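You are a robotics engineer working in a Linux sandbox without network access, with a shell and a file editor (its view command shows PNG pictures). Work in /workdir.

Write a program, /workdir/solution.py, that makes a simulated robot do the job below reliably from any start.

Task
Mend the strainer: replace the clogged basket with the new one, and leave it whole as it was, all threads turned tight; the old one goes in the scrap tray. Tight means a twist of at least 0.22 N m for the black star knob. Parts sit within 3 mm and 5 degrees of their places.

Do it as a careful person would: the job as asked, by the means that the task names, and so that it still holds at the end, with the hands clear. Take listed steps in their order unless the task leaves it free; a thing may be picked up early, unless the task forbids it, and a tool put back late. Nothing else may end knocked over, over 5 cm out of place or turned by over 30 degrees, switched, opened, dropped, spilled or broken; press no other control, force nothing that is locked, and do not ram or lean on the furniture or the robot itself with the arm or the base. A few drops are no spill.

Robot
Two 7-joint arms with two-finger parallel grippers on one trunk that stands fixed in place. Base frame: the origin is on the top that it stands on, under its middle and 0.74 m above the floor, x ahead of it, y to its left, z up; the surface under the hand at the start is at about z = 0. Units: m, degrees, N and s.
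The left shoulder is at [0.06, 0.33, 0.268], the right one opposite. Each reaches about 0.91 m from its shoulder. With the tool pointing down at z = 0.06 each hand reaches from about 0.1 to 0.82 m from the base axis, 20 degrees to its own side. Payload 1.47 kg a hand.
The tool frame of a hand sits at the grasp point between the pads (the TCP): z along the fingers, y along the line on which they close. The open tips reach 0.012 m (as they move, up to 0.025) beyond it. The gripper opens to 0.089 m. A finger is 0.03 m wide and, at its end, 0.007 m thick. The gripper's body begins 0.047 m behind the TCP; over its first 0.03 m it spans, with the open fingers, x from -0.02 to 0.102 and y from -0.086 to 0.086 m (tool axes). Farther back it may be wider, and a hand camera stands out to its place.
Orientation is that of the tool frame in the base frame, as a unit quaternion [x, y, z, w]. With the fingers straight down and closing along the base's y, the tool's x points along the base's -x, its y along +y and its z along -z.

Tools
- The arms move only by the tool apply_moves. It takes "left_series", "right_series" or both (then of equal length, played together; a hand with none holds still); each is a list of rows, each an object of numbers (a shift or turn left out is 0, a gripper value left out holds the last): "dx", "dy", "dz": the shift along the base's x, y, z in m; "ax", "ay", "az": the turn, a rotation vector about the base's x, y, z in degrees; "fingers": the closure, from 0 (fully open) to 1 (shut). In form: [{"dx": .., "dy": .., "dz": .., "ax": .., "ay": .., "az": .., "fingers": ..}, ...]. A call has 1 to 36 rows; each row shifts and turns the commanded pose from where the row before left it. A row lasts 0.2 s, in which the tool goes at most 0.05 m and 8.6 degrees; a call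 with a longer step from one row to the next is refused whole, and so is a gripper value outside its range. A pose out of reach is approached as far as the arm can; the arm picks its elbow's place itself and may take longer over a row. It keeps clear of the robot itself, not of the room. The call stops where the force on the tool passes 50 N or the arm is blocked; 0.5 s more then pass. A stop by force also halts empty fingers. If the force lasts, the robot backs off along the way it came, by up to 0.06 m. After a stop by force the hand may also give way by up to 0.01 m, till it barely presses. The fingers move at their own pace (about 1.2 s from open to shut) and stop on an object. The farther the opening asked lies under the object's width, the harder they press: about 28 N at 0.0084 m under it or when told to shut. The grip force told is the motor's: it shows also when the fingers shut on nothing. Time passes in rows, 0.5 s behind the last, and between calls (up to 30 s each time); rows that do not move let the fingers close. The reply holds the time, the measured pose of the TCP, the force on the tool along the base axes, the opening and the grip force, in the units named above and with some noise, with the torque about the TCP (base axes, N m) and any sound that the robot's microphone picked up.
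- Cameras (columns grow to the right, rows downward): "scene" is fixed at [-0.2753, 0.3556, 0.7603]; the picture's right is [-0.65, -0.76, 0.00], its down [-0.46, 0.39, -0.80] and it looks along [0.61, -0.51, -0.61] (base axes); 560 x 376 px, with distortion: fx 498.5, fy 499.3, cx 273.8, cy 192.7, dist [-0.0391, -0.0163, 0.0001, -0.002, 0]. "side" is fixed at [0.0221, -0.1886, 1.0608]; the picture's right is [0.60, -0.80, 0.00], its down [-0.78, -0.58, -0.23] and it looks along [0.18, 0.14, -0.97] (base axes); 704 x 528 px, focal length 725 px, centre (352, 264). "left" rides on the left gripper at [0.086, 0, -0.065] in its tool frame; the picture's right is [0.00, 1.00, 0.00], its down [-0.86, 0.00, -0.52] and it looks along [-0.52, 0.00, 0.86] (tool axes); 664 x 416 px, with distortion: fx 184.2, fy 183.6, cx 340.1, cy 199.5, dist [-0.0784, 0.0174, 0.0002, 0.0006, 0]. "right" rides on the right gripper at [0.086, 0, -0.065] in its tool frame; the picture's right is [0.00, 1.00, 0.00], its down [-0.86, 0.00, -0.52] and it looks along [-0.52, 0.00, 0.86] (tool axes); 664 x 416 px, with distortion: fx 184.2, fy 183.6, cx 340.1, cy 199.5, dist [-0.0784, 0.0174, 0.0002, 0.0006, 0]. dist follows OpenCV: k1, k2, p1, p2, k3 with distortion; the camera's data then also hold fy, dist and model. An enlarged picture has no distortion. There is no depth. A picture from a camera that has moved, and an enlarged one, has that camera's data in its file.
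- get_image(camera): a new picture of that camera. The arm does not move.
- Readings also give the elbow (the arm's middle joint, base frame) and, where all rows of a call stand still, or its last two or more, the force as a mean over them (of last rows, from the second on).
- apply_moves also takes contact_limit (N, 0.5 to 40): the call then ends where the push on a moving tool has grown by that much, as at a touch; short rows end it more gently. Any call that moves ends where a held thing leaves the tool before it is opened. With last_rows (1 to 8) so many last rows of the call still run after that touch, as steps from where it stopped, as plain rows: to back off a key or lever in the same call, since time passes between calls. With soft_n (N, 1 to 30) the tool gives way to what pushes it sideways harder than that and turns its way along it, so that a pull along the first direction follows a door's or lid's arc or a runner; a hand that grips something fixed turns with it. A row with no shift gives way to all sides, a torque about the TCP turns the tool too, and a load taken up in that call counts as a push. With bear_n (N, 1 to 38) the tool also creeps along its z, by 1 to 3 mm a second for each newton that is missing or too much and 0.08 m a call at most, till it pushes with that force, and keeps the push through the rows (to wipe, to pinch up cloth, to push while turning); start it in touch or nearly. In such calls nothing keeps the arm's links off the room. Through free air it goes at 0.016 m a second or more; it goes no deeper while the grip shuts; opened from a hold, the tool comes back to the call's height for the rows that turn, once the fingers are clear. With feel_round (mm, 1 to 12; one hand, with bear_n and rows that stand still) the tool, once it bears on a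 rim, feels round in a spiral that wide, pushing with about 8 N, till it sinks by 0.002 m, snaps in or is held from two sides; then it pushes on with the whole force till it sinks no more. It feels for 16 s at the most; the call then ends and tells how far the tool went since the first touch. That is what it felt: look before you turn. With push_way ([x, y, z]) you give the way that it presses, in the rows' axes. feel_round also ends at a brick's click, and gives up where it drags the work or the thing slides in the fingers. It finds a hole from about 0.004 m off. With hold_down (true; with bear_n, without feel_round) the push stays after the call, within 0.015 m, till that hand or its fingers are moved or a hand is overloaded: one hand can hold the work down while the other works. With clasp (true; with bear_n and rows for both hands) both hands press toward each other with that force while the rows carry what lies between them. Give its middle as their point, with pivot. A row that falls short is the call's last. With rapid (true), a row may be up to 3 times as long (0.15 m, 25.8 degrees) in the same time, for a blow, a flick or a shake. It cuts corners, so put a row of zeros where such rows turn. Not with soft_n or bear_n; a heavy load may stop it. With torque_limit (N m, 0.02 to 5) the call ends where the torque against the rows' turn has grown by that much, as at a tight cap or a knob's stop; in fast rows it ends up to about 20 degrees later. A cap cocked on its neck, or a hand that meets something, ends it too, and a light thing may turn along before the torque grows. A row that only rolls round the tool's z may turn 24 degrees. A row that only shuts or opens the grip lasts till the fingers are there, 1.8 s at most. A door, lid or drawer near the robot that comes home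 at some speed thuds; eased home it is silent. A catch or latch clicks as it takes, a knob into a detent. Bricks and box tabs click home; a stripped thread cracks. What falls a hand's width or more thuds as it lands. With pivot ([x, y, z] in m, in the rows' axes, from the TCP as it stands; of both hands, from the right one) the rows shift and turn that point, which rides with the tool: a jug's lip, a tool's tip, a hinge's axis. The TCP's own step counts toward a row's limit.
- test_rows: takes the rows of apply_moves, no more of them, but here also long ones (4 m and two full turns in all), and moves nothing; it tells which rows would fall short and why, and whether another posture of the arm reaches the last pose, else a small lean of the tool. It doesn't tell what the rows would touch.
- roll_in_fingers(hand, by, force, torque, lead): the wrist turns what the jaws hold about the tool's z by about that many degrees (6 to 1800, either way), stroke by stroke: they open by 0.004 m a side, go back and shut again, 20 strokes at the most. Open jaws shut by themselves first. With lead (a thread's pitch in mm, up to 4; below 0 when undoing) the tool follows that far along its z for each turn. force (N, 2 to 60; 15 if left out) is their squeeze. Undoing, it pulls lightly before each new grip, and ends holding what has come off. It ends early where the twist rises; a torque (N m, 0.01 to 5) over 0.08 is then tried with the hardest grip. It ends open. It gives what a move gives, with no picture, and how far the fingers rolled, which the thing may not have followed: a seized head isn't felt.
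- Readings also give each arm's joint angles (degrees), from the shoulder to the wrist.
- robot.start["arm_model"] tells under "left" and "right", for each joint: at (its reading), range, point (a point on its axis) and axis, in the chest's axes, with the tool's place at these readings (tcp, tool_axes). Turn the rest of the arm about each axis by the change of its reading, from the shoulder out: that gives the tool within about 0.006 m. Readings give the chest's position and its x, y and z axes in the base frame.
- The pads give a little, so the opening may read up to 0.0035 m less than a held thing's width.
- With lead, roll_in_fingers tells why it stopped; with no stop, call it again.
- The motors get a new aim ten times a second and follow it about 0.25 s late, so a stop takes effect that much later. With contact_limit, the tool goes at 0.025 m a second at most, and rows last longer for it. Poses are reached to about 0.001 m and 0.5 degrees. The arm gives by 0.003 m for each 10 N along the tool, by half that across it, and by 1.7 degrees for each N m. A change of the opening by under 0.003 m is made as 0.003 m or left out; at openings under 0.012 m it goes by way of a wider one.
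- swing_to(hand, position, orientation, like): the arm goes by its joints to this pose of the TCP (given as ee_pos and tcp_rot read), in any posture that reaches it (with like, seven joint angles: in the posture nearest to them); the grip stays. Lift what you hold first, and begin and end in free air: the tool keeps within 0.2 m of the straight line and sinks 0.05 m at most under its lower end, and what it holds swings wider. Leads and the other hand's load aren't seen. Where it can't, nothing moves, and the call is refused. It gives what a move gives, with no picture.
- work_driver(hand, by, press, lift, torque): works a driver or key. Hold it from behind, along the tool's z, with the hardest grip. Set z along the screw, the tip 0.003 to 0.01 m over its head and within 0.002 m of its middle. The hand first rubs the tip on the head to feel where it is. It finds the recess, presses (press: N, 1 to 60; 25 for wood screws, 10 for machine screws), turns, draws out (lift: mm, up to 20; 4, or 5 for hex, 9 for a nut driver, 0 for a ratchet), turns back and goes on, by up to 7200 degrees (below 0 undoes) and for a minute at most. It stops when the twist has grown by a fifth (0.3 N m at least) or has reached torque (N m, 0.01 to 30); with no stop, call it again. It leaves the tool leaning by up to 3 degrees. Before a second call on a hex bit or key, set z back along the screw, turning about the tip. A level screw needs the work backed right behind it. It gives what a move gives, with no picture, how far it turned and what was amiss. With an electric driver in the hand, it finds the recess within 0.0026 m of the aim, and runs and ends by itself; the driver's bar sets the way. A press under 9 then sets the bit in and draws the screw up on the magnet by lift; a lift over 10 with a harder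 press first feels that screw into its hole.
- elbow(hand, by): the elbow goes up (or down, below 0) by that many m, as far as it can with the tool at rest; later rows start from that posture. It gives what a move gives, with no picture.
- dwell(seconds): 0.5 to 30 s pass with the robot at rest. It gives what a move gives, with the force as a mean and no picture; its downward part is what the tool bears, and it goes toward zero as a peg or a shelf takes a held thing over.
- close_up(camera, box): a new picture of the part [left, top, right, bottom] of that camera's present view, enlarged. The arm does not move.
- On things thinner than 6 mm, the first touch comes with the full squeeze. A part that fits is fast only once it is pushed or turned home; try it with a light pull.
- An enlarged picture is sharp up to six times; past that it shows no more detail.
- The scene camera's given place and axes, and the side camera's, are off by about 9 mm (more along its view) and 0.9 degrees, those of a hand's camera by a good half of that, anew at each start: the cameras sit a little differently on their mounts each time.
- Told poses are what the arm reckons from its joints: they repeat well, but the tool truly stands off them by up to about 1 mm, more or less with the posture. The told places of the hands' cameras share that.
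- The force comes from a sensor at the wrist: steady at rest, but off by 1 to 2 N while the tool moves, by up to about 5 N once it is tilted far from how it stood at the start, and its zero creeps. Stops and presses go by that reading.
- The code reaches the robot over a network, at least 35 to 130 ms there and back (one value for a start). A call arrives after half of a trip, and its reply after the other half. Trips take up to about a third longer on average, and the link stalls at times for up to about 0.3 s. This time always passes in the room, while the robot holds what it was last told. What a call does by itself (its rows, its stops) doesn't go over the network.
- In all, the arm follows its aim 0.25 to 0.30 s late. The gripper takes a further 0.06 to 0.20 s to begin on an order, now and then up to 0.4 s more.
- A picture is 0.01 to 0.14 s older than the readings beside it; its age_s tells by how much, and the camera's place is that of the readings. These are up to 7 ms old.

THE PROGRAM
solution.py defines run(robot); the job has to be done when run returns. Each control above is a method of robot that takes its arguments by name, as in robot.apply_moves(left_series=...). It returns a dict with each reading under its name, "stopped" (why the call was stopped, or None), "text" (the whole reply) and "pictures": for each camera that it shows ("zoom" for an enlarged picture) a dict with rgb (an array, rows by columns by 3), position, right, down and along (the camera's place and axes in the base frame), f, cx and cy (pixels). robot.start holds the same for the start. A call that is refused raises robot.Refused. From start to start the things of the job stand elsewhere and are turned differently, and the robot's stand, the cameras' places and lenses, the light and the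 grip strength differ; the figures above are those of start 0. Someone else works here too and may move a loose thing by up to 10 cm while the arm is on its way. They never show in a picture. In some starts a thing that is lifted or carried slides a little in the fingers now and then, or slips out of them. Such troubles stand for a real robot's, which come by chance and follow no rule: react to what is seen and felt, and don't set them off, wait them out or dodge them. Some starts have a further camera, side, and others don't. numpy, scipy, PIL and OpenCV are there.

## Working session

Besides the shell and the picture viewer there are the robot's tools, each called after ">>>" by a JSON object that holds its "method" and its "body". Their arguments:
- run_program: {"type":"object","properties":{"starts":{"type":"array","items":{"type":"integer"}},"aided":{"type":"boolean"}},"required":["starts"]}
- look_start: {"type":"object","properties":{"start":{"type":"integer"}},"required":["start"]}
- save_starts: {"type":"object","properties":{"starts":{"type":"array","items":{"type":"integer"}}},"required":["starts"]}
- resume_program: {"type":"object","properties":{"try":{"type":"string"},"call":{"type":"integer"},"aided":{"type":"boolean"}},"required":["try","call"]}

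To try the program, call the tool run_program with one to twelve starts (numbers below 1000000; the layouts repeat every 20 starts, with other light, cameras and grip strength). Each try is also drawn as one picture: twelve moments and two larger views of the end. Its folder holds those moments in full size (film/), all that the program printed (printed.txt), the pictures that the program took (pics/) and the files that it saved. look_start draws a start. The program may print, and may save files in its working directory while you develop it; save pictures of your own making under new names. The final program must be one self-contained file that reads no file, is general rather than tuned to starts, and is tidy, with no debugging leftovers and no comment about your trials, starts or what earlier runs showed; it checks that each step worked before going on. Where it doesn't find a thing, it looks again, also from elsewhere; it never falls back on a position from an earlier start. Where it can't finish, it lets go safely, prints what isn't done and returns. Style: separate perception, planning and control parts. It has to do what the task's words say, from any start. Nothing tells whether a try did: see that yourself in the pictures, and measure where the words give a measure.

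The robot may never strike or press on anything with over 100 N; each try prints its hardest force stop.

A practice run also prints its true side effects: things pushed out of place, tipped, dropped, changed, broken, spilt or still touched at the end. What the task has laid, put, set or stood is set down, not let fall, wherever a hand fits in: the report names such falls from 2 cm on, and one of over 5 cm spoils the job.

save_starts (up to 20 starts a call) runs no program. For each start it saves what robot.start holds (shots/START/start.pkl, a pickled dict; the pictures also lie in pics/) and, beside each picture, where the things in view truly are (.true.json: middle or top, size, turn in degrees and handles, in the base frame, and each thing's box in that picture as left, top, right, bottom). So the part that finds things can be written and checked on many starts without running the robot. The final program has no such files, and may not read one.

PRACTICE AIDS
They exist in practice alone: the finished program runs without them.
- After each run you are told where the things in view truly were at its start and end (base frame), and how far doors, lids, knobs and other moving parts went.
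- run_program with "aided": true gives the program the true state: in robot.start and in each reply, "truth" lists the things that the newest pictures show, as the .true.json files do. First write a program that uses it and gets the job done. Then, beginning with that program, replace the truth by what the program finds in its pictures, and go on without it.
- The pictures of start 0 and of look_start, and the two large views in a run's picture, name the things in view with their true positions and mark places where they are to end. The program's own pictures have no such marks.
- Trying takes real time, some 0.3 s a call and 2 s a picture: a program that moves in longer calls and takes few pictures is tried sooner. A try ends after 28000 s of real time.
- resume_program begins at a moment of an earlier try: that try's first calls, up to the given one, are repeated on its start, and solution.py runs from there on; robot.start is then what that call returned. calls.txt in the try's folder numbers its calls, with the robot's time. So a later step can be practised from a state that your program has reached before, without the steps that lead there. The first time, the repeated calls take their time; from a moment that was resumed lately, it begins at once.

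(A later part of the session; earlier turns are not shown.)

```bash
cd /workdir; ls -la src dev; cat src/1_model.py
```

```text
dev:
total 120
drwxr-xr-x 2 agent agent  4096 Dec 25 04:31 .
drwxr-xr-x 9 agent agent  4096 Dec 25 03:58 ..
-rw-r--r-- 1 agent agent  1020 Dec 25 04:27 dims.json
-rw-r--r-- 1 agent agent  6990 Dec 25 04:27 dims.py
-rw-r--r-- 1 agent agent   747 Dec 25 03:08 e1.py
-rw-r--r-- 1 agent agent   528 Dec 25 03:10 e2.py
-rw-r--r-- 1 agent agent   917 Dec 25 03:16 e3.py
-rw-r--r-- 1 agent agent  1838 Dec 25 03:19 e4.py
-rw-r--r-- 1 agent agent  1373 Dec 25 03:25 e5.py
-rw-r--r-- 1 agent agent  2033 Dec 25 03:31 e6.py
-rw-r--r-- 1 agent agent   708 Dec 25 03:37 e7.py
-rw-r--r-- 1 agent agent  2239 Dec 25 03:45 e8.py
-rw-r--r-- 1 agent agent  1636 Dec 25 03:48 e9.py
-rw-r--r-- 1 agent agent  1748 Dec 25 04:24 eng.py
-rw-r--r-- 1 agent agent   542 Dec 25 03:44 k1.py
-rw-r--r-- 1 agent agent  1124 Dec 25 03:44 kin.py
-rw-r--r-- 1 agent agent   656 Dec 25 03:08 m.py
-rw-r--r-- 1 agent agent  1872 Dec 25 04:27 mounts.pkl
-rw-r--r-- 1 agent agent 12853 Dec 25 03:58 probe.py
-rw-r--r-- 1 agent agent   751 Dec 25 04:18 rec.py
-rw-r--r-- 1 agent agent   609 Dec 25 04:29 surv.py
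-rw-r--r-- 1 agent agent   755 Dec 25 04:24 t1.py
-rw-r--r-- 1 agent agent   933 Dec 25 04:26 t2.py
-rw-r--r-- 1 agent agent   435 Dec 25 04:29 t3.py
-rw-r--r-- 1 agent agent  1727 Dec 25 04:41 t4.py
-rw-r--r-- 1 agent agent  3979 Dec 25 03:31 xlib.py

src:
total 52
drwxr-xr-x 2 agent agent 4096 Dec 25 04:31 .
drwxr-xr-x 9 agent agent 4096 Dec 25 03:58 ..
-rw-r--r-- 1 agent agent 4573 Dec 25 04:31 1_model.py
-rw-r--r-- 1 agent agent 6145 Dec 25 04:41 2a_shapes.py
-rw-r--r-- 1 agent agent 3279 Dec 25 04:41 2b_models.py
-rw-r--r-- 1 agent agent 9903 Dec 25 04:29 2c_views.py
-rw-r--r-- 1 agent agent 8305 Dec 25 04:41 2d_find.py
"""Replace the clogged basket of the coolant strainer.

The strainer is taken apart (knobs, bar, bell, plug), the clogged basket goes in the scrap tray,
and the strainer is built up again round the new basket, as its leaflet shows.

Parts of this file: geometry and dimensions, perception, planning, control, the job.
Lengths are in m, angles in degrees, and poses in the robot's base frame unless noted.
"""
from dataclasses import dataclass
from functools import cache, cached_property, partial
from itertools import product

import cv2
import numpy as np
from scipy import ndimage
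from scipy.spatial.transform import Rotation

# ----------------------------------------------------------------------------------------------
# Geometry
# ----------------------------------------------------------------------------------------------

UP = np.array([0.0, 0.0, 1.0])


def wrap(angle, period=360):
    return (angle + period / 2) % period - period / 2


def heading(vector):
    return np.degrees(np.arctan2(vector[1], vector[0]))


def toward(angle):
    return np.array([np.cos(np.radians(angle)), np.sin(np.radians(angle)), 0.0])


def turn(rotation_vector):
    return Rotation.from_rotvec(rotation_vector, degrees=True).as_matrix()


def turn_between(start, end):
    return Rotation.from_matrix(end @ start.T).as_rotvec(degrees=True)


def swing(start, end):
    """The rotation vector of the smallest turn that takes one unit vector to another."""
    axis = np.cross(start, end)
    size = np.linalg.norm(axis)
    return axis * np.degrees(np.arctan2(size, start @ end)) / max(size, 1e-9)


def level_distance(a, b):
    return float(np.hypot(a[0] - b[0], a[1] - b[1]))


class Pose:
    """A rigid frame: position p and rotation matrix R."""

    def __init__(self, p=(0, 0, 0), R=None):
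        self.p = np.array(p, float)
        self.R = np.eye(3) if R is None else R

    def __matmul__(self, other):
        return Pose(self.p + self.R @ other.p, self.R @ other.R)

    def __call__(self, points):
        return np.asarray(points) @ self.R.T + self.p

    def inverse(self):
        return Pose(-self.R.T @ self.p, self.R.T)

    def shifted(self, shift):
        return Pose(self.p + shift, self.R)

    def raised(self, height):
        return self.shifted(height * UP)

    def at_height(self, z):
        return self.raised(z - self.p[2])

    @property
    def axis(self):
        return self.R[:, 2]

    @property
    def yaw(self):
        return heading(self.R[:, 0])

    @property
    def tilt(self):
        return np.degrees(np.arccos(np.clip(self.R[2, 2], -1, 1)))


def upright(position, yaw=0.0):
    return Pose(position, turn(yaw * UP))


def tool_pose(position, yaw, lean=0.0):
    """Fingers down, camera side towards yaw; a positive lean points the fingers that way too."""
    return Pose(position, turn(yaw * UP) @ turn([0, -lean, 0]) @ np.diag([1.0, -1.0, -1.0]))


# ----------------------------------------------------------------------------------------------
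# Dimensions
# ----------------------------------------------------------------------------------------------

STUD_OFFSET = 0.064
STUD_TOP = 0.177
THREAD_PITCH = 0.00125
THREAD_START = 0.172
TRAY = (0.15, 0.12, 0.04)
TRAY_FLOOR = 0.004
FULL_GAP = 0.089


def finger_tip(gap):
    """How far the finger tips reach beyond the TCP at this opening."""
    return float(np.interp(gap, [0.035, 0.055, 0.072, FULL_GAP], [0.025, 0.0223, 0.0185, 0.012]))


@dataclass(frozen=True)
class Part:
    """A loose part. Its frame stands at the middle of its foot, with z along its axis."""
    name: str
    kind: str
    radius: float
    height: float
    grip_height: float
    grip_width: float
    open_gap: float
    seat: tuple


KNOBS = tuple(Part(name, 'knob', 0.0175, 0.022, 0.030, 0.0325, 0.056, (x, 0, 0.164))
              for name, x in (('first knob', -STUD_OFFSET), ('second knob', STUD_OFFSET)))
BAR = Part('bar', 'bar', 0.085, 0.012, 0.028, 0.030, 0.056, (0, 0, 0.152))
BELL = Part('bell', 'bell', 0.036, 0.108, 0.091, 0.072, FULL_GAP, (0, 0, 0.044))
PLUG = Part('plug', 'plug', 0.023, 0.035, 0.045, 0.0156, 0.045, (0, 0, 0.088))
OLD_BASKET = Part('clogged basket', 'old basket', 0.023, 0.072, 0.072, 0.046, 0.072, (0, 0, 0.030))
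NEW_BASKET = Part('new basket', 'new basket', 0.023, 0.072, 0.072, 0.046, 0.072, (0, 0, 0.030))


class Trouble(Exception):
    """A step didn't work."""


ASSEMBLY = (PLUG, BELL, BAR, *KNOBS)
FALLEN_TILTS = {'knob': (55, 90, 180), 'plug': (73, 131, 180), 'bell': (90,), 'old basket': (90, 180),
                'new basket': (90, 180)}
```

```bash
cd /workdir; cat src/2a_shapes.py src/2b_models.py
```

```text
# ----------------------------------------------------------------------------------------------
# Perception: what the things look like
# ----------------------------------------------------------------------------------------------

ANY, HOLE, BLACK, GREY, MESH, BROWN, RED, YELLOW, BLUE = range(9)
SAMPLE_STEP = 0.008
CIRCLE = np.array([toward(angle) for angle in range(0, 360, 10)])


def subdivide(corners):
    """Points along a polyline, with the number of the stretch that each but the last begins."""
    points, stretches = [], []
    for i, (a, b) in enumerate(zip(corners[:-1], corners[1:])):
        count = int(np.ceil(np.linalg.norm(b - a) / SAMPLE_STEP))
        points += [a + (b - a) * k / count for k in range(count)]
        stretches += [i] * count
    return np.array(points + [corners[-1]]), np.array(stretches)


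def unit(vectors):
    return vectors / np.maximum(np.linalg.norm(vectors, axis=-1, keepdims=True), 1e-12)


class Solid:
    """A convex body: an outline swept along a profile of (radius, z, colour from there on).

    It holds samples of its faces and of the edges between them, and its bounding planes.
    """

    def __init__(self, profile, at, outline=CIRCLE):
        levels, stretches = subdivide(np.array([row[:2] for row in profile]))
        grid = at(levels[:, :1, None] * outline + levels[:, 1:, None] * UP)
        beside = np.roll(grid, -1, axis=1)
        spans = np.cross(beside[1:] - grid[:-1], grid[1:] - beside[:-1]) / 2
        normals = unit(spans)
        middles = (grid[1:] + grid[:-1] + beside[1:] + beside[:-1]) / 4
        colours = np.array([profile[i][2] for i in stretches])[:, None] + np.zeros(len(outline), int)
        self.faces = np.dstack([middles, normals, colours, np.linalg.norm(spans, axis=-1)]).reshape(-1, 8)
        rings = np.dstack([(grid + beside)[1:-1] / 2, (beside - grid)[1:-1], normals[:-1], normals[1:],
                           colours[:-1] != colours[1:]])
        ribs = np.dstack([(grid[1:] + grid[:-1]) / 2, grid[1:] - grid[:-1], normals,
                          np.roll(normals, 1, axis=1), 0 * colours])
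        self.edges = np.vstack([rings.reshape(-1, 13), ribs.reshape(-1, 13)])
        bend = np.sum(self.edges[:, 6:9] * self.edges[:, 9:12], axis=1)
        self.edges[bend < np.cos(np.radians(40)), 12] = 1
        self.edges = self.edges[(bend < 0.9999) | (self.edges[:, 12] > 0)]
        planes = np.dstack([normals, np.sum(normals * middles, axis=-1)]).reshape(-1, 4)
        self.planes = planes[np.unique(planes.round(5), axis=0, return_index=True)[1]]

    def hides(self, points, eye):
        """Whether the body stands between each point and the eye."""
        normals, offsets = self.planes[:, :3], self.planes[:, 3] - 2e-4
        outside = points @ normals.T - offsets
        change = normals @ eye - offsets - outside
        crossing = -outside / np.where(np.abs(change) < 1e-12, 1e-12, change)
        enters = np.where(change < 0, crossing, 0).max(axis=1)
        leaves = np.where(change >= 0, crossing, 1).min(axis=1)
        return enters < leaves


def drum(radius, low, high, colour, at=Pose()):
    return Solid([(0, low, colour), (radius, low, colour), (radius, high, colour), (0, high)], at)


def block(length, width, low, high, colour, at=Pose()):
    corners = np.array([(1, -1, 0), (1, 1, 0), (-1, 1, 0), (-1, -1, 0), (1, -1, 0)]) * [length / 2, width / 2, 0]
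    half = min(length, width) / 2
    profile = [(0, low, colour), (half, low, colour), (half, high, colour), (0, high)]
    return Solid(profile, at, subdivide(corners)[0][:-1] / half)


def ball_round(points):
    middle = (points.min(axis=0) + points.max(axis=0)) / 2
    return middle, np.linalg.norm(points - middle, axis=1).max()


class Shape:
    """A thing made of solids."""

    def __init__(self, *solids):
        self.solids = solids
        self.edges = np.vstack([solid.edges for solid in solids])
        self.faces = np.vstack([solid.faces for solid in solids])
        self.middle, self.reach = ball_round(self.edges[:, :3])
        self.centres, self.radii = map(np.array, zip(*[ball_round(solid.edges[:, :3]) for solid in solids]))

    def hides(self, points, eye):
        offsets = self.centres - eye
        near = np.sum(offsets ** 2, axis=1) - (unit(points - eye) @ offsets.T) ** 2 < (self.radii + 0.001) ** 2
        hidden = np.zeros(len(points), bool)
        for i in np.flatnonzero(near.any(axis=0)):
            hidden[near[:, i]] |= self.solids[i].hides(points[near[:, i]], eye)
        return hidden

    def visible_edges(self, eye, count):
        """About so many points, evenly spread on the edges that the eye sees, with directions."""
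        sight = eye - self.edges[:, :3]
        one = np.sum(sight * self.edges[:, 6:9], axis=1) > 0
        other = np.sum(sight * self.edges[:, 9:12], axis=1) > 0
        edges = self.edges[(one != other) | (one & (self.edges[:, 12] > 0))]
        chosen, within = spread(np.linalg.norm(edges[:, 3:6], axis=1), 2 * count)
        points = edges[chosen, :3] + within[:, None] * edges[chosen, 3:6]
        seen = np.flatnonzero(~self.hides(points, eye))
        seen = seen[spread(np.ones(len(seen)), min(count, len(seen)))[0]]
        return points[seen], unit(edges[chosen[seen], 3:6])

    def visible_faces(self, eye, count):
        """About so many points on the coloured faces that the eye sees, with their colours."""
        facing = np.sum(unit(eye - self.faces[:, :3]) * self.faces[:, 3:6], axis=1)
        faces = self.faces[spread(self.faces[:, 7] * facing * (facing > 0.3) * (self.faces[:, 6] > HOLE),
                                  2 * count)[0]]
        faces = faces[~self.hides(faces[:, :3], eye)]
        return faces[:, :3], faces[:, 6].astype(int)


def spread(sizes, count):
    """Even steps through a row of pieces: the piece each falls in, and where (-0.5 to 0.5)."""
    ends = np.cumsum(sizes)
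    if len(ends) == 0 or ends[-1] == 0:
        return np.zeros(0, int), np.zeros(0)
    marks = (np.arange(count) + 0.5) * ends[-1] / count
    pieces = np.searchsorted(ends, marks)
    return pieces, 0.5 - (ends[pieces] - marks) / sizes[pieces]


def knob_solids(at):
    core = [(0, 0.009, BLACK), (0.01456, 0.009, BLACK), (0.01456, 0.022, BLACK), (0.00423, 0.022, HOLE), (0, 0.022)]
    hub = [(0, 0, HOLE), (0.00423, 0, ANY), (0.0113, 0, ANY), (0.0113, 0.009, ANY), (0, 0.009)]
    lobes = [drum(0.0055, 0.009, 0.021, BLACK, at @ Pose(0.01315 * toward(a))) for a in range(0, 360, 60)]
    return [Solid(hub, at), Solid(core, at), *lobes]


def bar_solids(at):
    holes = [drum(0.0048, -1e-4, 0.0121, HOLE, at @ Pose([x, 0, 0])) for x in (-STUD_OFFSET, STUD_OFFSET)]
    return [block(0.1677, 0.030, 0, 0.012, YELLOW, at), *holes]


def bell_solids(at):
    body = [(0, 0, HOLE), (0.032, 0, GREY), (0.036, 0, GREY), (0.036, 0.080, GREY), (0.0336, 0.0874, ANY), (0, 0.0888)]
    return [Solid(body, at), drum(0.0131, 0.0883, 0.108, GREY, at)]


def plug_solids(at):
    handle = [(0, 0.0177, RED), (0.0079, 0.0177, RED), (0.0079, 0.0332, RED), (0.0073, 0.0345, RED),
              (0.0061, 0.035, RED), (0, 0.035)]
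    return [drum(0.0186, 0, 0.013, BLACK, at), drum(0.0227, 0.013, 0.0177, GREY, at), Solid(handle, at)]


def basket_solids(at, colour):
    return [Solid([(0, 0, ANY), (0.023, 0, colour), (0.023, 0.072, ANY), (0.021, 0.072, HOLE), (0, 0.072)], at)]


def base_solids():
    solids = [block(0.1837, 0.1095, 0, 0.008, BLUE), drum(0.0393, 0.008, 0.044, ANY)]
    for side in (-1, 1):
        stud = Pose([side * STUD_OFFSET, 0, 0])
        solids += [drum(0.0074, 0.008, 0.152, ANY, stud), drum(0.004, 0.152, STUD_TOP, ANY, stud),
                   drum(0.0105, 0.039, 0.068, ANY, Pose([0, 0, 0.025], turn([90 * side, 0, 0]))),
                   *[drum(0.00575, 0.008, 0.014, ANY, Pose([side * 0.0782, y, 0])) for y in (-0.041, 0.041)]]
    return solids


SOLIDS = {'knob': knob_solids, 'bar': bar_solids, 'bell': bell_solids, 'plug': plug_solids,
          'old basket': partial(basket_solids, colour=BROWN), 'new basket': partial(basket_solids, colour=MESH)}

# A thing's telling colour, the height at which it shows, and how far off it may be seen in a search.
MARKS = {'knob': (BLACK, 0.015, 0.02), 'bar': (YELLOW, 0.006, 0.012), 'bell': (GREY, 0.09, 0.03),
         'plug': (RED, 0.02, 0.03), 'old basket': (BROWN, 0.04, 0.02), 'new basket': (MESH, 0.06, 0.025),
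         'tray': (RED, 0.02, 0.002), 'strainer': (YELLOW, 0.164, 0.012)}


@cache
def shape_of(kind):
    if kind == 'tray':
        return Shape(block(TRAY[0], TRAY[1], 0, TRAY[2], RED))
    if kind == 'strainer':
        return Shape(base_solids()[0], bar_solids(Pose(BAR.seat))[0], drum(0.036, 0.008, 0.13, ANY),
                     *[drum(0.017, 0.173, 0.186, BLACK, Pose(knob.seat * (1 - UP))) for knob in KNOBS])
    return Shape(*SOLIDS[kind](Pose()))


@cache
def strainer_shape(parts):
    """The strainer's base with these parts in their seats."""
    return Shape(*base_solids(), *[solid for part in parts for solid in SOLIDS[part.kind](Pose(part.seat))])


@cache
def hand_shape(gap):
    tip = finger_tip(gap)
    solids = [block(0.06, 0.19, -0.11, -0.044, ANY)]
    for side in (-1, 1):
        solids += [block(0.033, 0.013, -0.03, tip + 0.002, ANY, Pose([0, side * (gap / 2 + 0.006), 0])),
                   block(0.036, 0.04, -0.05, tip - 0.035, ANY, Pose([0, side * (gap / 2 + 0.022), 0]))]
    return Shape(*solids)
```

```bash
cd /workdir; cat src/2c_views.py src/2d_find.py
```

```text
# ----------------------------------------------------------------------------------------------
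# Perception: pictures, and matching shapes to them
# ----------------------------------------------------------------------------------------------

EDGE_NOISE = 0.0015


def ramp(value, low, high):
    return np.clip((value - low) / (high - low), 0, 1)


class Lens:
    """What is known of a hand camera: the error of its mount, and the table's colour in it."""

    def __init__(self):
        self.mount = Pose()
        self.table_colour = None


class View:
    """A picture from a hand camera, with the hand as it stood in it."""

    def __init__(self, picture, lens, tool, gap, shrink=1.0):
        self.source = (picture, lens, tool, gap)
        self.lens, self.tool = lens, tool
        self.hand = hand_shape(round(gap, 3))
        axes = np.column_stack([picture['right'], picture['down'], picture['along']])
        self.told = Pose(picture['position'], Rotation.from_matrix(axes).as_matrix())
        full = np.asarray(picture['rgb'], np.float32)
        self.size = np.round(np.array(full.shape[1::-1]) / shrink).astype(int)
        self.rgb = cv2.resize(full, self.size, interpolation=cv2.INTER_AREA)
        scale = self.size / np.array(full.shape[1::-1])
        self.focal = np.array([picture['f'], picture.get('fy', picture['f'])]) * scale
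        self.centre = np.array([picture['cx'], picture['cy']]) * scale - 0.5
        self.distortion = picture.get('dist', np.zeros(5))

    @property
    def camera(self):
        return self.told @ self.lens.mount

    def coarse(self, point, resolution):
        """The same view with pixels of at least that size (m) at the point."""
        return View(*self.source, shrink=max(1.0, resolution / self.pixel_size(point)))

    def pixel_size(self, point):
        return max(self.camera.inverse()(point)[2], 0.02) / self.focal[0]

    def project(self, points, camera=None):
        local = (camera or self.camera).inverse()(points)
        depth = np.maximum(local[..., 2], 1e-3)
        x, y = local[..., 0] / depth, local[..., 1] / depth
        k1, k2, p1, p2, k3 = self.distortion
        r2 = np.minimum(x * x + y * y, 6.0)
        gain = 1 + r2 * (k1 + r2 * (k2 + r2 * k3))
        bent = [x * gain + 2 * p1 * x * y + p2 * (r2 + 2 * x * x),
                y * gain + p1 * (r2 + 2 * y * y) + 2 * p2 * x * y]
        return np.stack(bent, axis=-1) * self.focal + self.centre

    def inside(self, pixels):
        return np.all((pixels >= 1) & (pixels <= self.size - 2), axis=-1)

    def read(self, image, pixels, *layer):
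        """The image's values at these pixels; zero outside it."""
        u, v = np.moveaxis(np.clip(np.rint(pixels), 0, self.size - 1).astype(int), -1, 0)
        return image[(v, u) + layer] * self.inside(pixels)

    def shows(self, points, others=()):
        """Whether each point is in the picture and hidden neither by the hand nor by others."""
        clear = self.inside(self.project(points))
        for shape, pose in [(self.hand, self.tool), *others]:
            into = pose.inverse()
            clear &= ~shape.hides(into(points), into(self.camera.p))
        return clear

    @cached_property
    def tones(self):
        """Logarithmic colour, in which an edge counts alike in light and in shade."""
        return np.log(cv2.GaussianBlur(self.rgb, (0, 0), 0.7) + 15)

    @cached_property
    def slopes(self):
        """The strength of the edge at each pixel, and its doubled direction scaled by that."""
        gx, gy = (cv2.Sobel(self.tones, cv2.CV_32F, *order) / 8 for order in ((1, 0), (0, 1)))
        xx, yy, xy = (np.mean(pair, axis=2) for pair in (gx * gx, gy * gy, gx * gy))
        return np.dstack([xx + yy, xx - yy, 2 * xy])

    @cached_property
    def grain(self):
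        return max(np.sqrt(np.percentile(self.slopes[..., 0], 30)), 0.002)

    @cached_property
    def edge_field(self):
        return cv2.GaussianBlur(self.slopes[..., 1:] / (self.slopes[..., :1] + (3 * self.grain) ** 2), (0, 0), 0.8)

    @cached_property
    def shades(self):
        """Colour relative to the table's."""
        table = self.lens.table_colour
        if table is None:
            table = np.median(self.rgb[:self.size[1] // 2], axis=(0, 1))
        return (cv2.GaussianBlur(self.rgb, (0, 0), 0.8) + 4) / (table + 4)

    @cached_property
    def colours(self):
        """For each colour, from 0 to 1, how well each pixel agrees with it."""
        r, g, b = np.moveaxis(self.shades, -1, 0)
        plain = ramp(self.shades.max(axis=2) / self.shades.min(axis=2), 1.55, 1.25)
        rough = np.sqrt(cv2.GaussianBlur(self.slopes[..., 0], (0, 0), 1.5)) / self.grain
        maps = {ANY: np.ones_like(r),
                HOLE: np.ones_like(r),
                BLACK: ramp((r + g + b) / 3, 0.8, 0.6) * ramp(b / r, 1.7, 1.4),
                GREY: plain * ramp(g, 0.3, 0.5),
                MESH: plain * ramp(rough, 1.5, 3.5),
                BROWN: ramp(r / b, 1.05, 1.3) * ramp(g, 0.95, 0.75) * ramp(r / g, 2.0, 1.6),
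                RED: ramp(r / g, 1.25, 1.6),
                YELLOW: ramp(g / b, 1.3, 1.8) * ramp(r / g, 1.6, 1.35),
                BLUE: ramp(b / r, 1.2, 1.5)}
        return np.dstack([maps[colour] for colour in sorted(maps)])


def edge_samples(shape, pose, view, others, count):
    """The shape's edge points in sight (its own frame), and their normals in the picture."""
    points, directions = shape.visible_edges(pose.inverse()(view.camera.p), count)
    clear = view.shows(pose(points), others)
    points, directions = points[clear], directions[clear]
    along = unit(view.project(pose(points + 1e-4 * directions)) - view.project(pose(points)))
    return points, along[:, ::-1] * [1, -1]


def likeness(shape, pose, view, shifts, others=(), count=80):
    """How well the picture shows the shape at each shift from the pose: about 0 to 1."""
    points, normals = edge_samples(shape, pose, view, others, count)
    if len(points) < count / 4:
        return np.zeros(len(shifts))
    pixels = view.project(pose(points) + shifts[:, None])
    agreement = (view.read(view.edge_field, pixels, 0) * (normals[:, 0] ** 2 - normals[:, 1] ** 2)
                 + view.read(view.edge_field, pixels, 1) * 2 * normals[:, 0] * normals[:, 1])
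    edges = agreement.sum(axis=1) / max(len(points), 0.6 * count)
    spots, colours = shape.visible_faces(pose.inverse()(view.camera.p), count // 3)
    clear = view.shows(pose(spots), others)
    if not clear.any():
        return edges / 2
    pixels = view.project(pose(spots[clear]) + shifts[:, None])
    return edges * view.read(view.colours, pixels, colours[clear]).mean(axis=1)


def nearest_edges(view, pixels, normals, span):
    """Along each normal, the offset of the best edge within the span (pixels), and its weight."""
    steps = np.arange(-np.ceil(span) - 2, np.ceil(span) + 2.1, 0.5)
    lines = pixels[:, None] + steps[:, None] * normals[:, None]
    tones = 0
    for side in (-1.5, 0, 1.5):
        spots = (lines + side * normals[:, None, ::-1] * [1, -1]).astype(np.float32)
        tones = tones + cv2.remap(view.tones, spots, None, cv2.INTER_LINEAR, borderMode=cv2.BORDER_REPLICATE) / 3
    slope = np.sqrt(np.mean((tones[:, 2:] - tones[:, :-2]) ** 2, axis=2))
    before, here, after = slope[:, :-2], slope[:, 1:-1], slope[:, 2:]
    strength = here ** 2 / (here ** 2 + (3 * view.grain) ** 2)
    merit = (here >= before) * (here > after) * strength * here ** 0.3 * np.exp(-(steps[2:-2] / span) ** 2)
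    best = (np.arange(len(pixels)), merit.argmax(axis=1))
    peak = 0.25 * (after - before)[best] / np.maximum((2 * here - before - after)[best], 1e-9)
    return steps[2:-2][best[1]] + np.clip(peak, -0.25, 0.25), strength[best] * (merit[best] > 0)


def nudged(pose, change, centre=(0, 0, 0)):
    """The pose shifted by change[:3] and turned by change[3:] about a point, all in its own frame."""
    rotation = turn(change[3:])
    return pose @ Pose(change[:3] + centre - rotation @ centre, rotation)


def fit_edges(shape, views, posed, doubts, spans, others=(), count=240):
    """Finds the unknowns with which the shape's edges fall on those of the pictures.

    posed(unknowns, view) gives the poses of the shape and of the camera. The unknowns are
    expected to be zero within doubts. The edges are sought within the spans (m), one after another.
    """
    scaled = np.zeros(len(doubts))
    for span in spans:
        matches = []
        for view in views:
            pose, camera = posed(scaled * doubts, view)
            apparent = view.camera @ camera.inverse() @ pose
            points, normals = edge_samples(shape, apparent, view, others, count)
            if len(points):
                size = view.pixel_size(apparent(shape.middle))
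                pixels = view.project(apparent(points))
                offsets, weights = nearest_edges(view, pixels, normals, max(span / size, 1.5))
                matches.append((view, points, normals, pixels + offsets[:, None] * normals, weights, size))
        if not matches:
            break

        def misses(values):
            rows = []
            for view, points, normals, targets, _, size in matches:
                pose, camera = posed(values * doubts, view)
                rows.append(size * np.sum((view.project(pose(points), camera) - targets) * normals, axis=1))
            return np.concatenate(rows)

        for _ in range(3):
            miss = misses(scaled)
            slope = np.column_stack([misses(scaled + 1e-2 * step) - miss for step in np.eye(len(doubts))]) / 1e-2
            weights = np.concatenate([match[4] for match in matches]) / (1 + (2.5 * miss / span) ** 2) / EDGE_NOISE ** 2
            scaled -= np.linalg.solve(slope.T @ (slope * weights[:, None]) + np.eye(len(doubts)),
                                      slope.T @ (weights * miss) + scaled)
    return scaled * doubts


# ----------------------------------------------------------------------------------------------
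# Perception: the table, and finding things on it
# ----------------------------------------------------------------------------------------------

def lattice(*axes):
    return np.stack(np.meshgrid(*axes, indexing='ij'), axis=-1).reshape(-1, len(axes)).astype(float)


def steps(reach, step):
    count = round(reach / step)
    return np.arange(-count, count + 1) * step


def ring_round(site):
    return np.array([site.p + radius * toward(a) for radius in (0.13, 0.17, 0.21) for a in range(0, 360, 6)])


def table_colour(views, site):
    """The colour that the table round the strainer has in these views of one camera."""
    ring = ring_round(site)
    return np.median(np.vstack([view.read(view.rgb, view.project(ring[view.shows(ring)])[:, None], np.arange(3))
                                for view in views]), axis=0)


def table_pixels(view, site):
    """The pixels of bare table: smooth grey that hangs together with that round the strainer."""
    brightness = view.shades.mean(axis=2)
    smooth = view.slopes[..., 0] < np.maximum(3.2 * view.grain, 0.014) ** 2
    plain = view.shades.max(axis=2) < 1.16 * view.shades.min(axis=2)
    alike = (smooth & plain & (brightness > 0.45) & (brightness < 1.4)).astype(np.uint8)
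    _, regions = cv2.connectedComponents(cv2.morphologyEx(alike, cv2.MORPH_OPEN, np.ones((4, 4))), connectivity=4)
    ring = ring_round(site)
    hits = np.bincount(view.read(regions, view.project(ring[view.shows(ring)])), minlength=1)
    table = [region for region in np.flatnonzero(hits >= 4)
             if region and 0.7 < np.median(brightness[regions == region]) < 1.2]
    return cv2.morphologyEx(np.isin(regions, table).astype(np.uint8), cv2.MORPH_CLOSE, np.ones((7, 7))) > 0


class Ground:
    """The bare table and an upper bound on the height of whatever else stands about.

    Space through which a camera saw the table is empty; the rest may be occupied.
    """
    CELL = 0.005
    CORNER = np.array([-0.35, -0.85])
    SIZE = (300, 340)
    CEILING = 0.28

    def __init__(self, views, site, known):
        spots = self.CORNER + lattice(*[np.arange(0, n, 2) + 0.5 for n in self.SIZE]) * self.CELL
        levels = np.arange(0, self.CEILING, 0.014)
        points = np.dstack([spots[:, None].repeat(len(levels), 1), levels + np.zeros((len(spots), 1))])
        empty = np.zeros(points.shape[:2], bool)
        for view in views:
            empty |= view.read(table_pixels(view, site), view.project(points))
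        heights = ((levels + 0.014) * ~empty).max(axis=1)
        self.height, self.bare = (np.kron(values.reshape(self.SIZE[0] // 2, -1), np.ones((2, 2)))
                                  for values in (heights, empty[:, 0]))
        covered = ndimage.distance_transform_edt(self.relief(known) == 0) * self.CELL < 0.025
        self.height[covered] = 0
        self.bare = (self.bare > 0) | covered

    def cells(self, points):
        index = np.floor((np.asarray(points)[..., :2] - self.CORNER) / self.CELL).astype(int)
        return tuple(np.moveaxis(np.clip(index, 0, np.array(self.SIZE) - 1), -1, 0))

    def relief(self, things):
        """The height map of these (shape, pose) pairs alone."""
        relief = np.zeros(self.SIZE)
        for shape, pose in things:
            for solid in shape.solids:
                points = pose(solid.edges[:, :3])
                hull = cv2.convexHull(np.column_stack(self.cells(points)[::-1]).astype(np.int32))
                relief = np.maximum(relief, cv2.fillConvexPoly(np.zeros(self.SIZE), hull, points[:, 2].max()))
        return relief


def resting(shape, rotation):
    """The pose in which the shape, so turned, lies on the table with its middle over the origin."""
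    position = -rotation @ shape.middle
    position[2] = -(shape.edges[:, :3] @ rotation[2]).min()
    return Pose(position, rotation)


@cache
def rests(kind, fallen=False):
    """The ways in which a thing stands on the table, or those in which it may lie after a fall."""
    shape = shape_of(kind)
    period = {'knob': 60, 'bar': 180, 'tray': 180, 'strainer': 180}.get(kind, 10)
    poses = []
    for tilt in FALLEN_TILTS.get(kind, ()) if fallen else (0,):
        for yaw in range(0, period if tilt % 180 == 0 else 360, 10):
            poses.append(resting(shape, turn(yaw * UP) @ turn([0, tilt, 0]) @ turn(30 * UP * (0 < tilt < 180))))
    return poses


def search_resolution(shape):
    return float(np.clip(shape.reach / 18, 0.0012, 0.004))


def best_shift(shape, pose, view, reach, others=(), rise=0.0):
    """The best likeness within reach of the pose, and the pose that has it."""
    step = 1.6 * search_resolution(shape)
    shifts = lattice(steps(reach, step), steps(reach, step), steps(rise, step))
    scores = likeness(shape, pose, view, shifts, others)
    return scores.max(), pose.shifted(shifts[scores.argmax()])


def promising(kind, marks, view):
    """Whether the picture has the thing's telling colour at each of these points."""
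    colour = MARKS[kind][0]
    marked = view.colours[..., colour] > 0.4
    if colour in (GREY, MESH):
        marked &= view.slopes[..., 0] > (3 * view.grain) ** 2
    distance = ndimage.distance_transform_edt(~ndimage.binary_opening(marked, np.ones((2, 2))))
    depth = view.camera.inverse()(marks)[:, 2]
    return view.read(distance, view.project(marks)) * depth / view.focal[0] < MARKS[kind][2]


def candidates(kind, views, centre, reach, others=(), fallen=False):
    """Where on the table the pictures may show the thing: (likeness, pose), the best first."""
    shape, poses = shape_of(kind), rests(kind, fallen)
    cells = np.array([centre[0], centre[1], 0]) + lattice(steps(reach, 0.03), steps(reach, 0.03), [0])
    cells = cells[np.linalg.norm(cells[:, :2] - centre[:2], axis=1) < reach + 0.02]
    middles = cells + UP * np.mean([pose(MARKS[kind][1] * UP)[2] for pose in poses])
    views = [view.coarse(view.camera.p * [1, 1, 0] + middles[0, 2] * UP, search_resolution(shape)) for view in views]
    votes = np.array([promising(kind, middles, view) for view in views])
    shown = np.array([view.shows(middles, others) for view in views])
    votes &= shown & (2 * votes.sum(axis=0) >= shown.sum(axis=0))
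    nearness = np.array([1 / np.linalg.norm(middles - view.camera.p, axis=1) for view in views]) * votes
    found = [best_shift(shape, pose.shifted(cells[i]), views[nearness[:, i].argmax()], 0.016, others)
             for i in np.flatnonzero(votes.any(axis=0)) for pose in poses]
    kept = []
    for _, pose in sorted(found, key=lambda item: -item[0])[:200]:
        if len(kept) < 10 and all(level_distance(pose(shape.middle), other(shape.middle)) > 0.02
                                  or abs(pose.tilt - other.tilt) > 10 for other in kept):
            kept.append(pose)
    ranked = []
    for pose in kept:
        scores = [best_shift(shape, pose, view, 0.008, others)[0] for view in views
                  if view.shows(pose(shape.middle)[None], others)[0]]
        ranked.append((sum(scores) / (len(scores) + 0.2), pose))
    return sorted(ranked, key=lambda item: -item[0])


def calibrate(views, site, parts):
    """Sets the mount of the camera that took these views of the strainer, and gives its pose."""
    shape, lens = strainer_shape(parts), views[0].lens
    shifts = lattice(steps(0.02, 0.0025), steps(0.02, 0.0025), steps(0.02, 0.0025))
    seen = [shifts[likeness(shape, site, view.coarse(site(shape.middle), 0.0015), shifts, count=160).argmax()]
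            for view in views]
    causes = np.vstack([np.column_stack([np.eye(3)[:, :2], -view.camera.R]) for view in views])
    guess = np.linalg.lstsq(causes, np.concatenate(seen), rcond=0.05)[0]
    site, lens.mount = site.shifted([guess[0], guess[1], 0]), lens.mount @ Pose(guess[2:])

    def moved(unknowns):
        return site @ upright([unknowns[6], unknowns[7], 0], unknowns[8])

    unknowns = fit_edges(shape, views, lambda values, view: (moved(values), nudged(view.camera, values[:6])),
                         np.array([0.004] * 3 + [0.5] * 3 + [0.004, 0.004, 4]),
                         (0.005, 0.004, 0.003, 0.002, 0.0015, 0.001, 0.001), count=500)
    lens.mount = nudged(lens.mount, unknowns[:6])
    return moved(unknowns)
```

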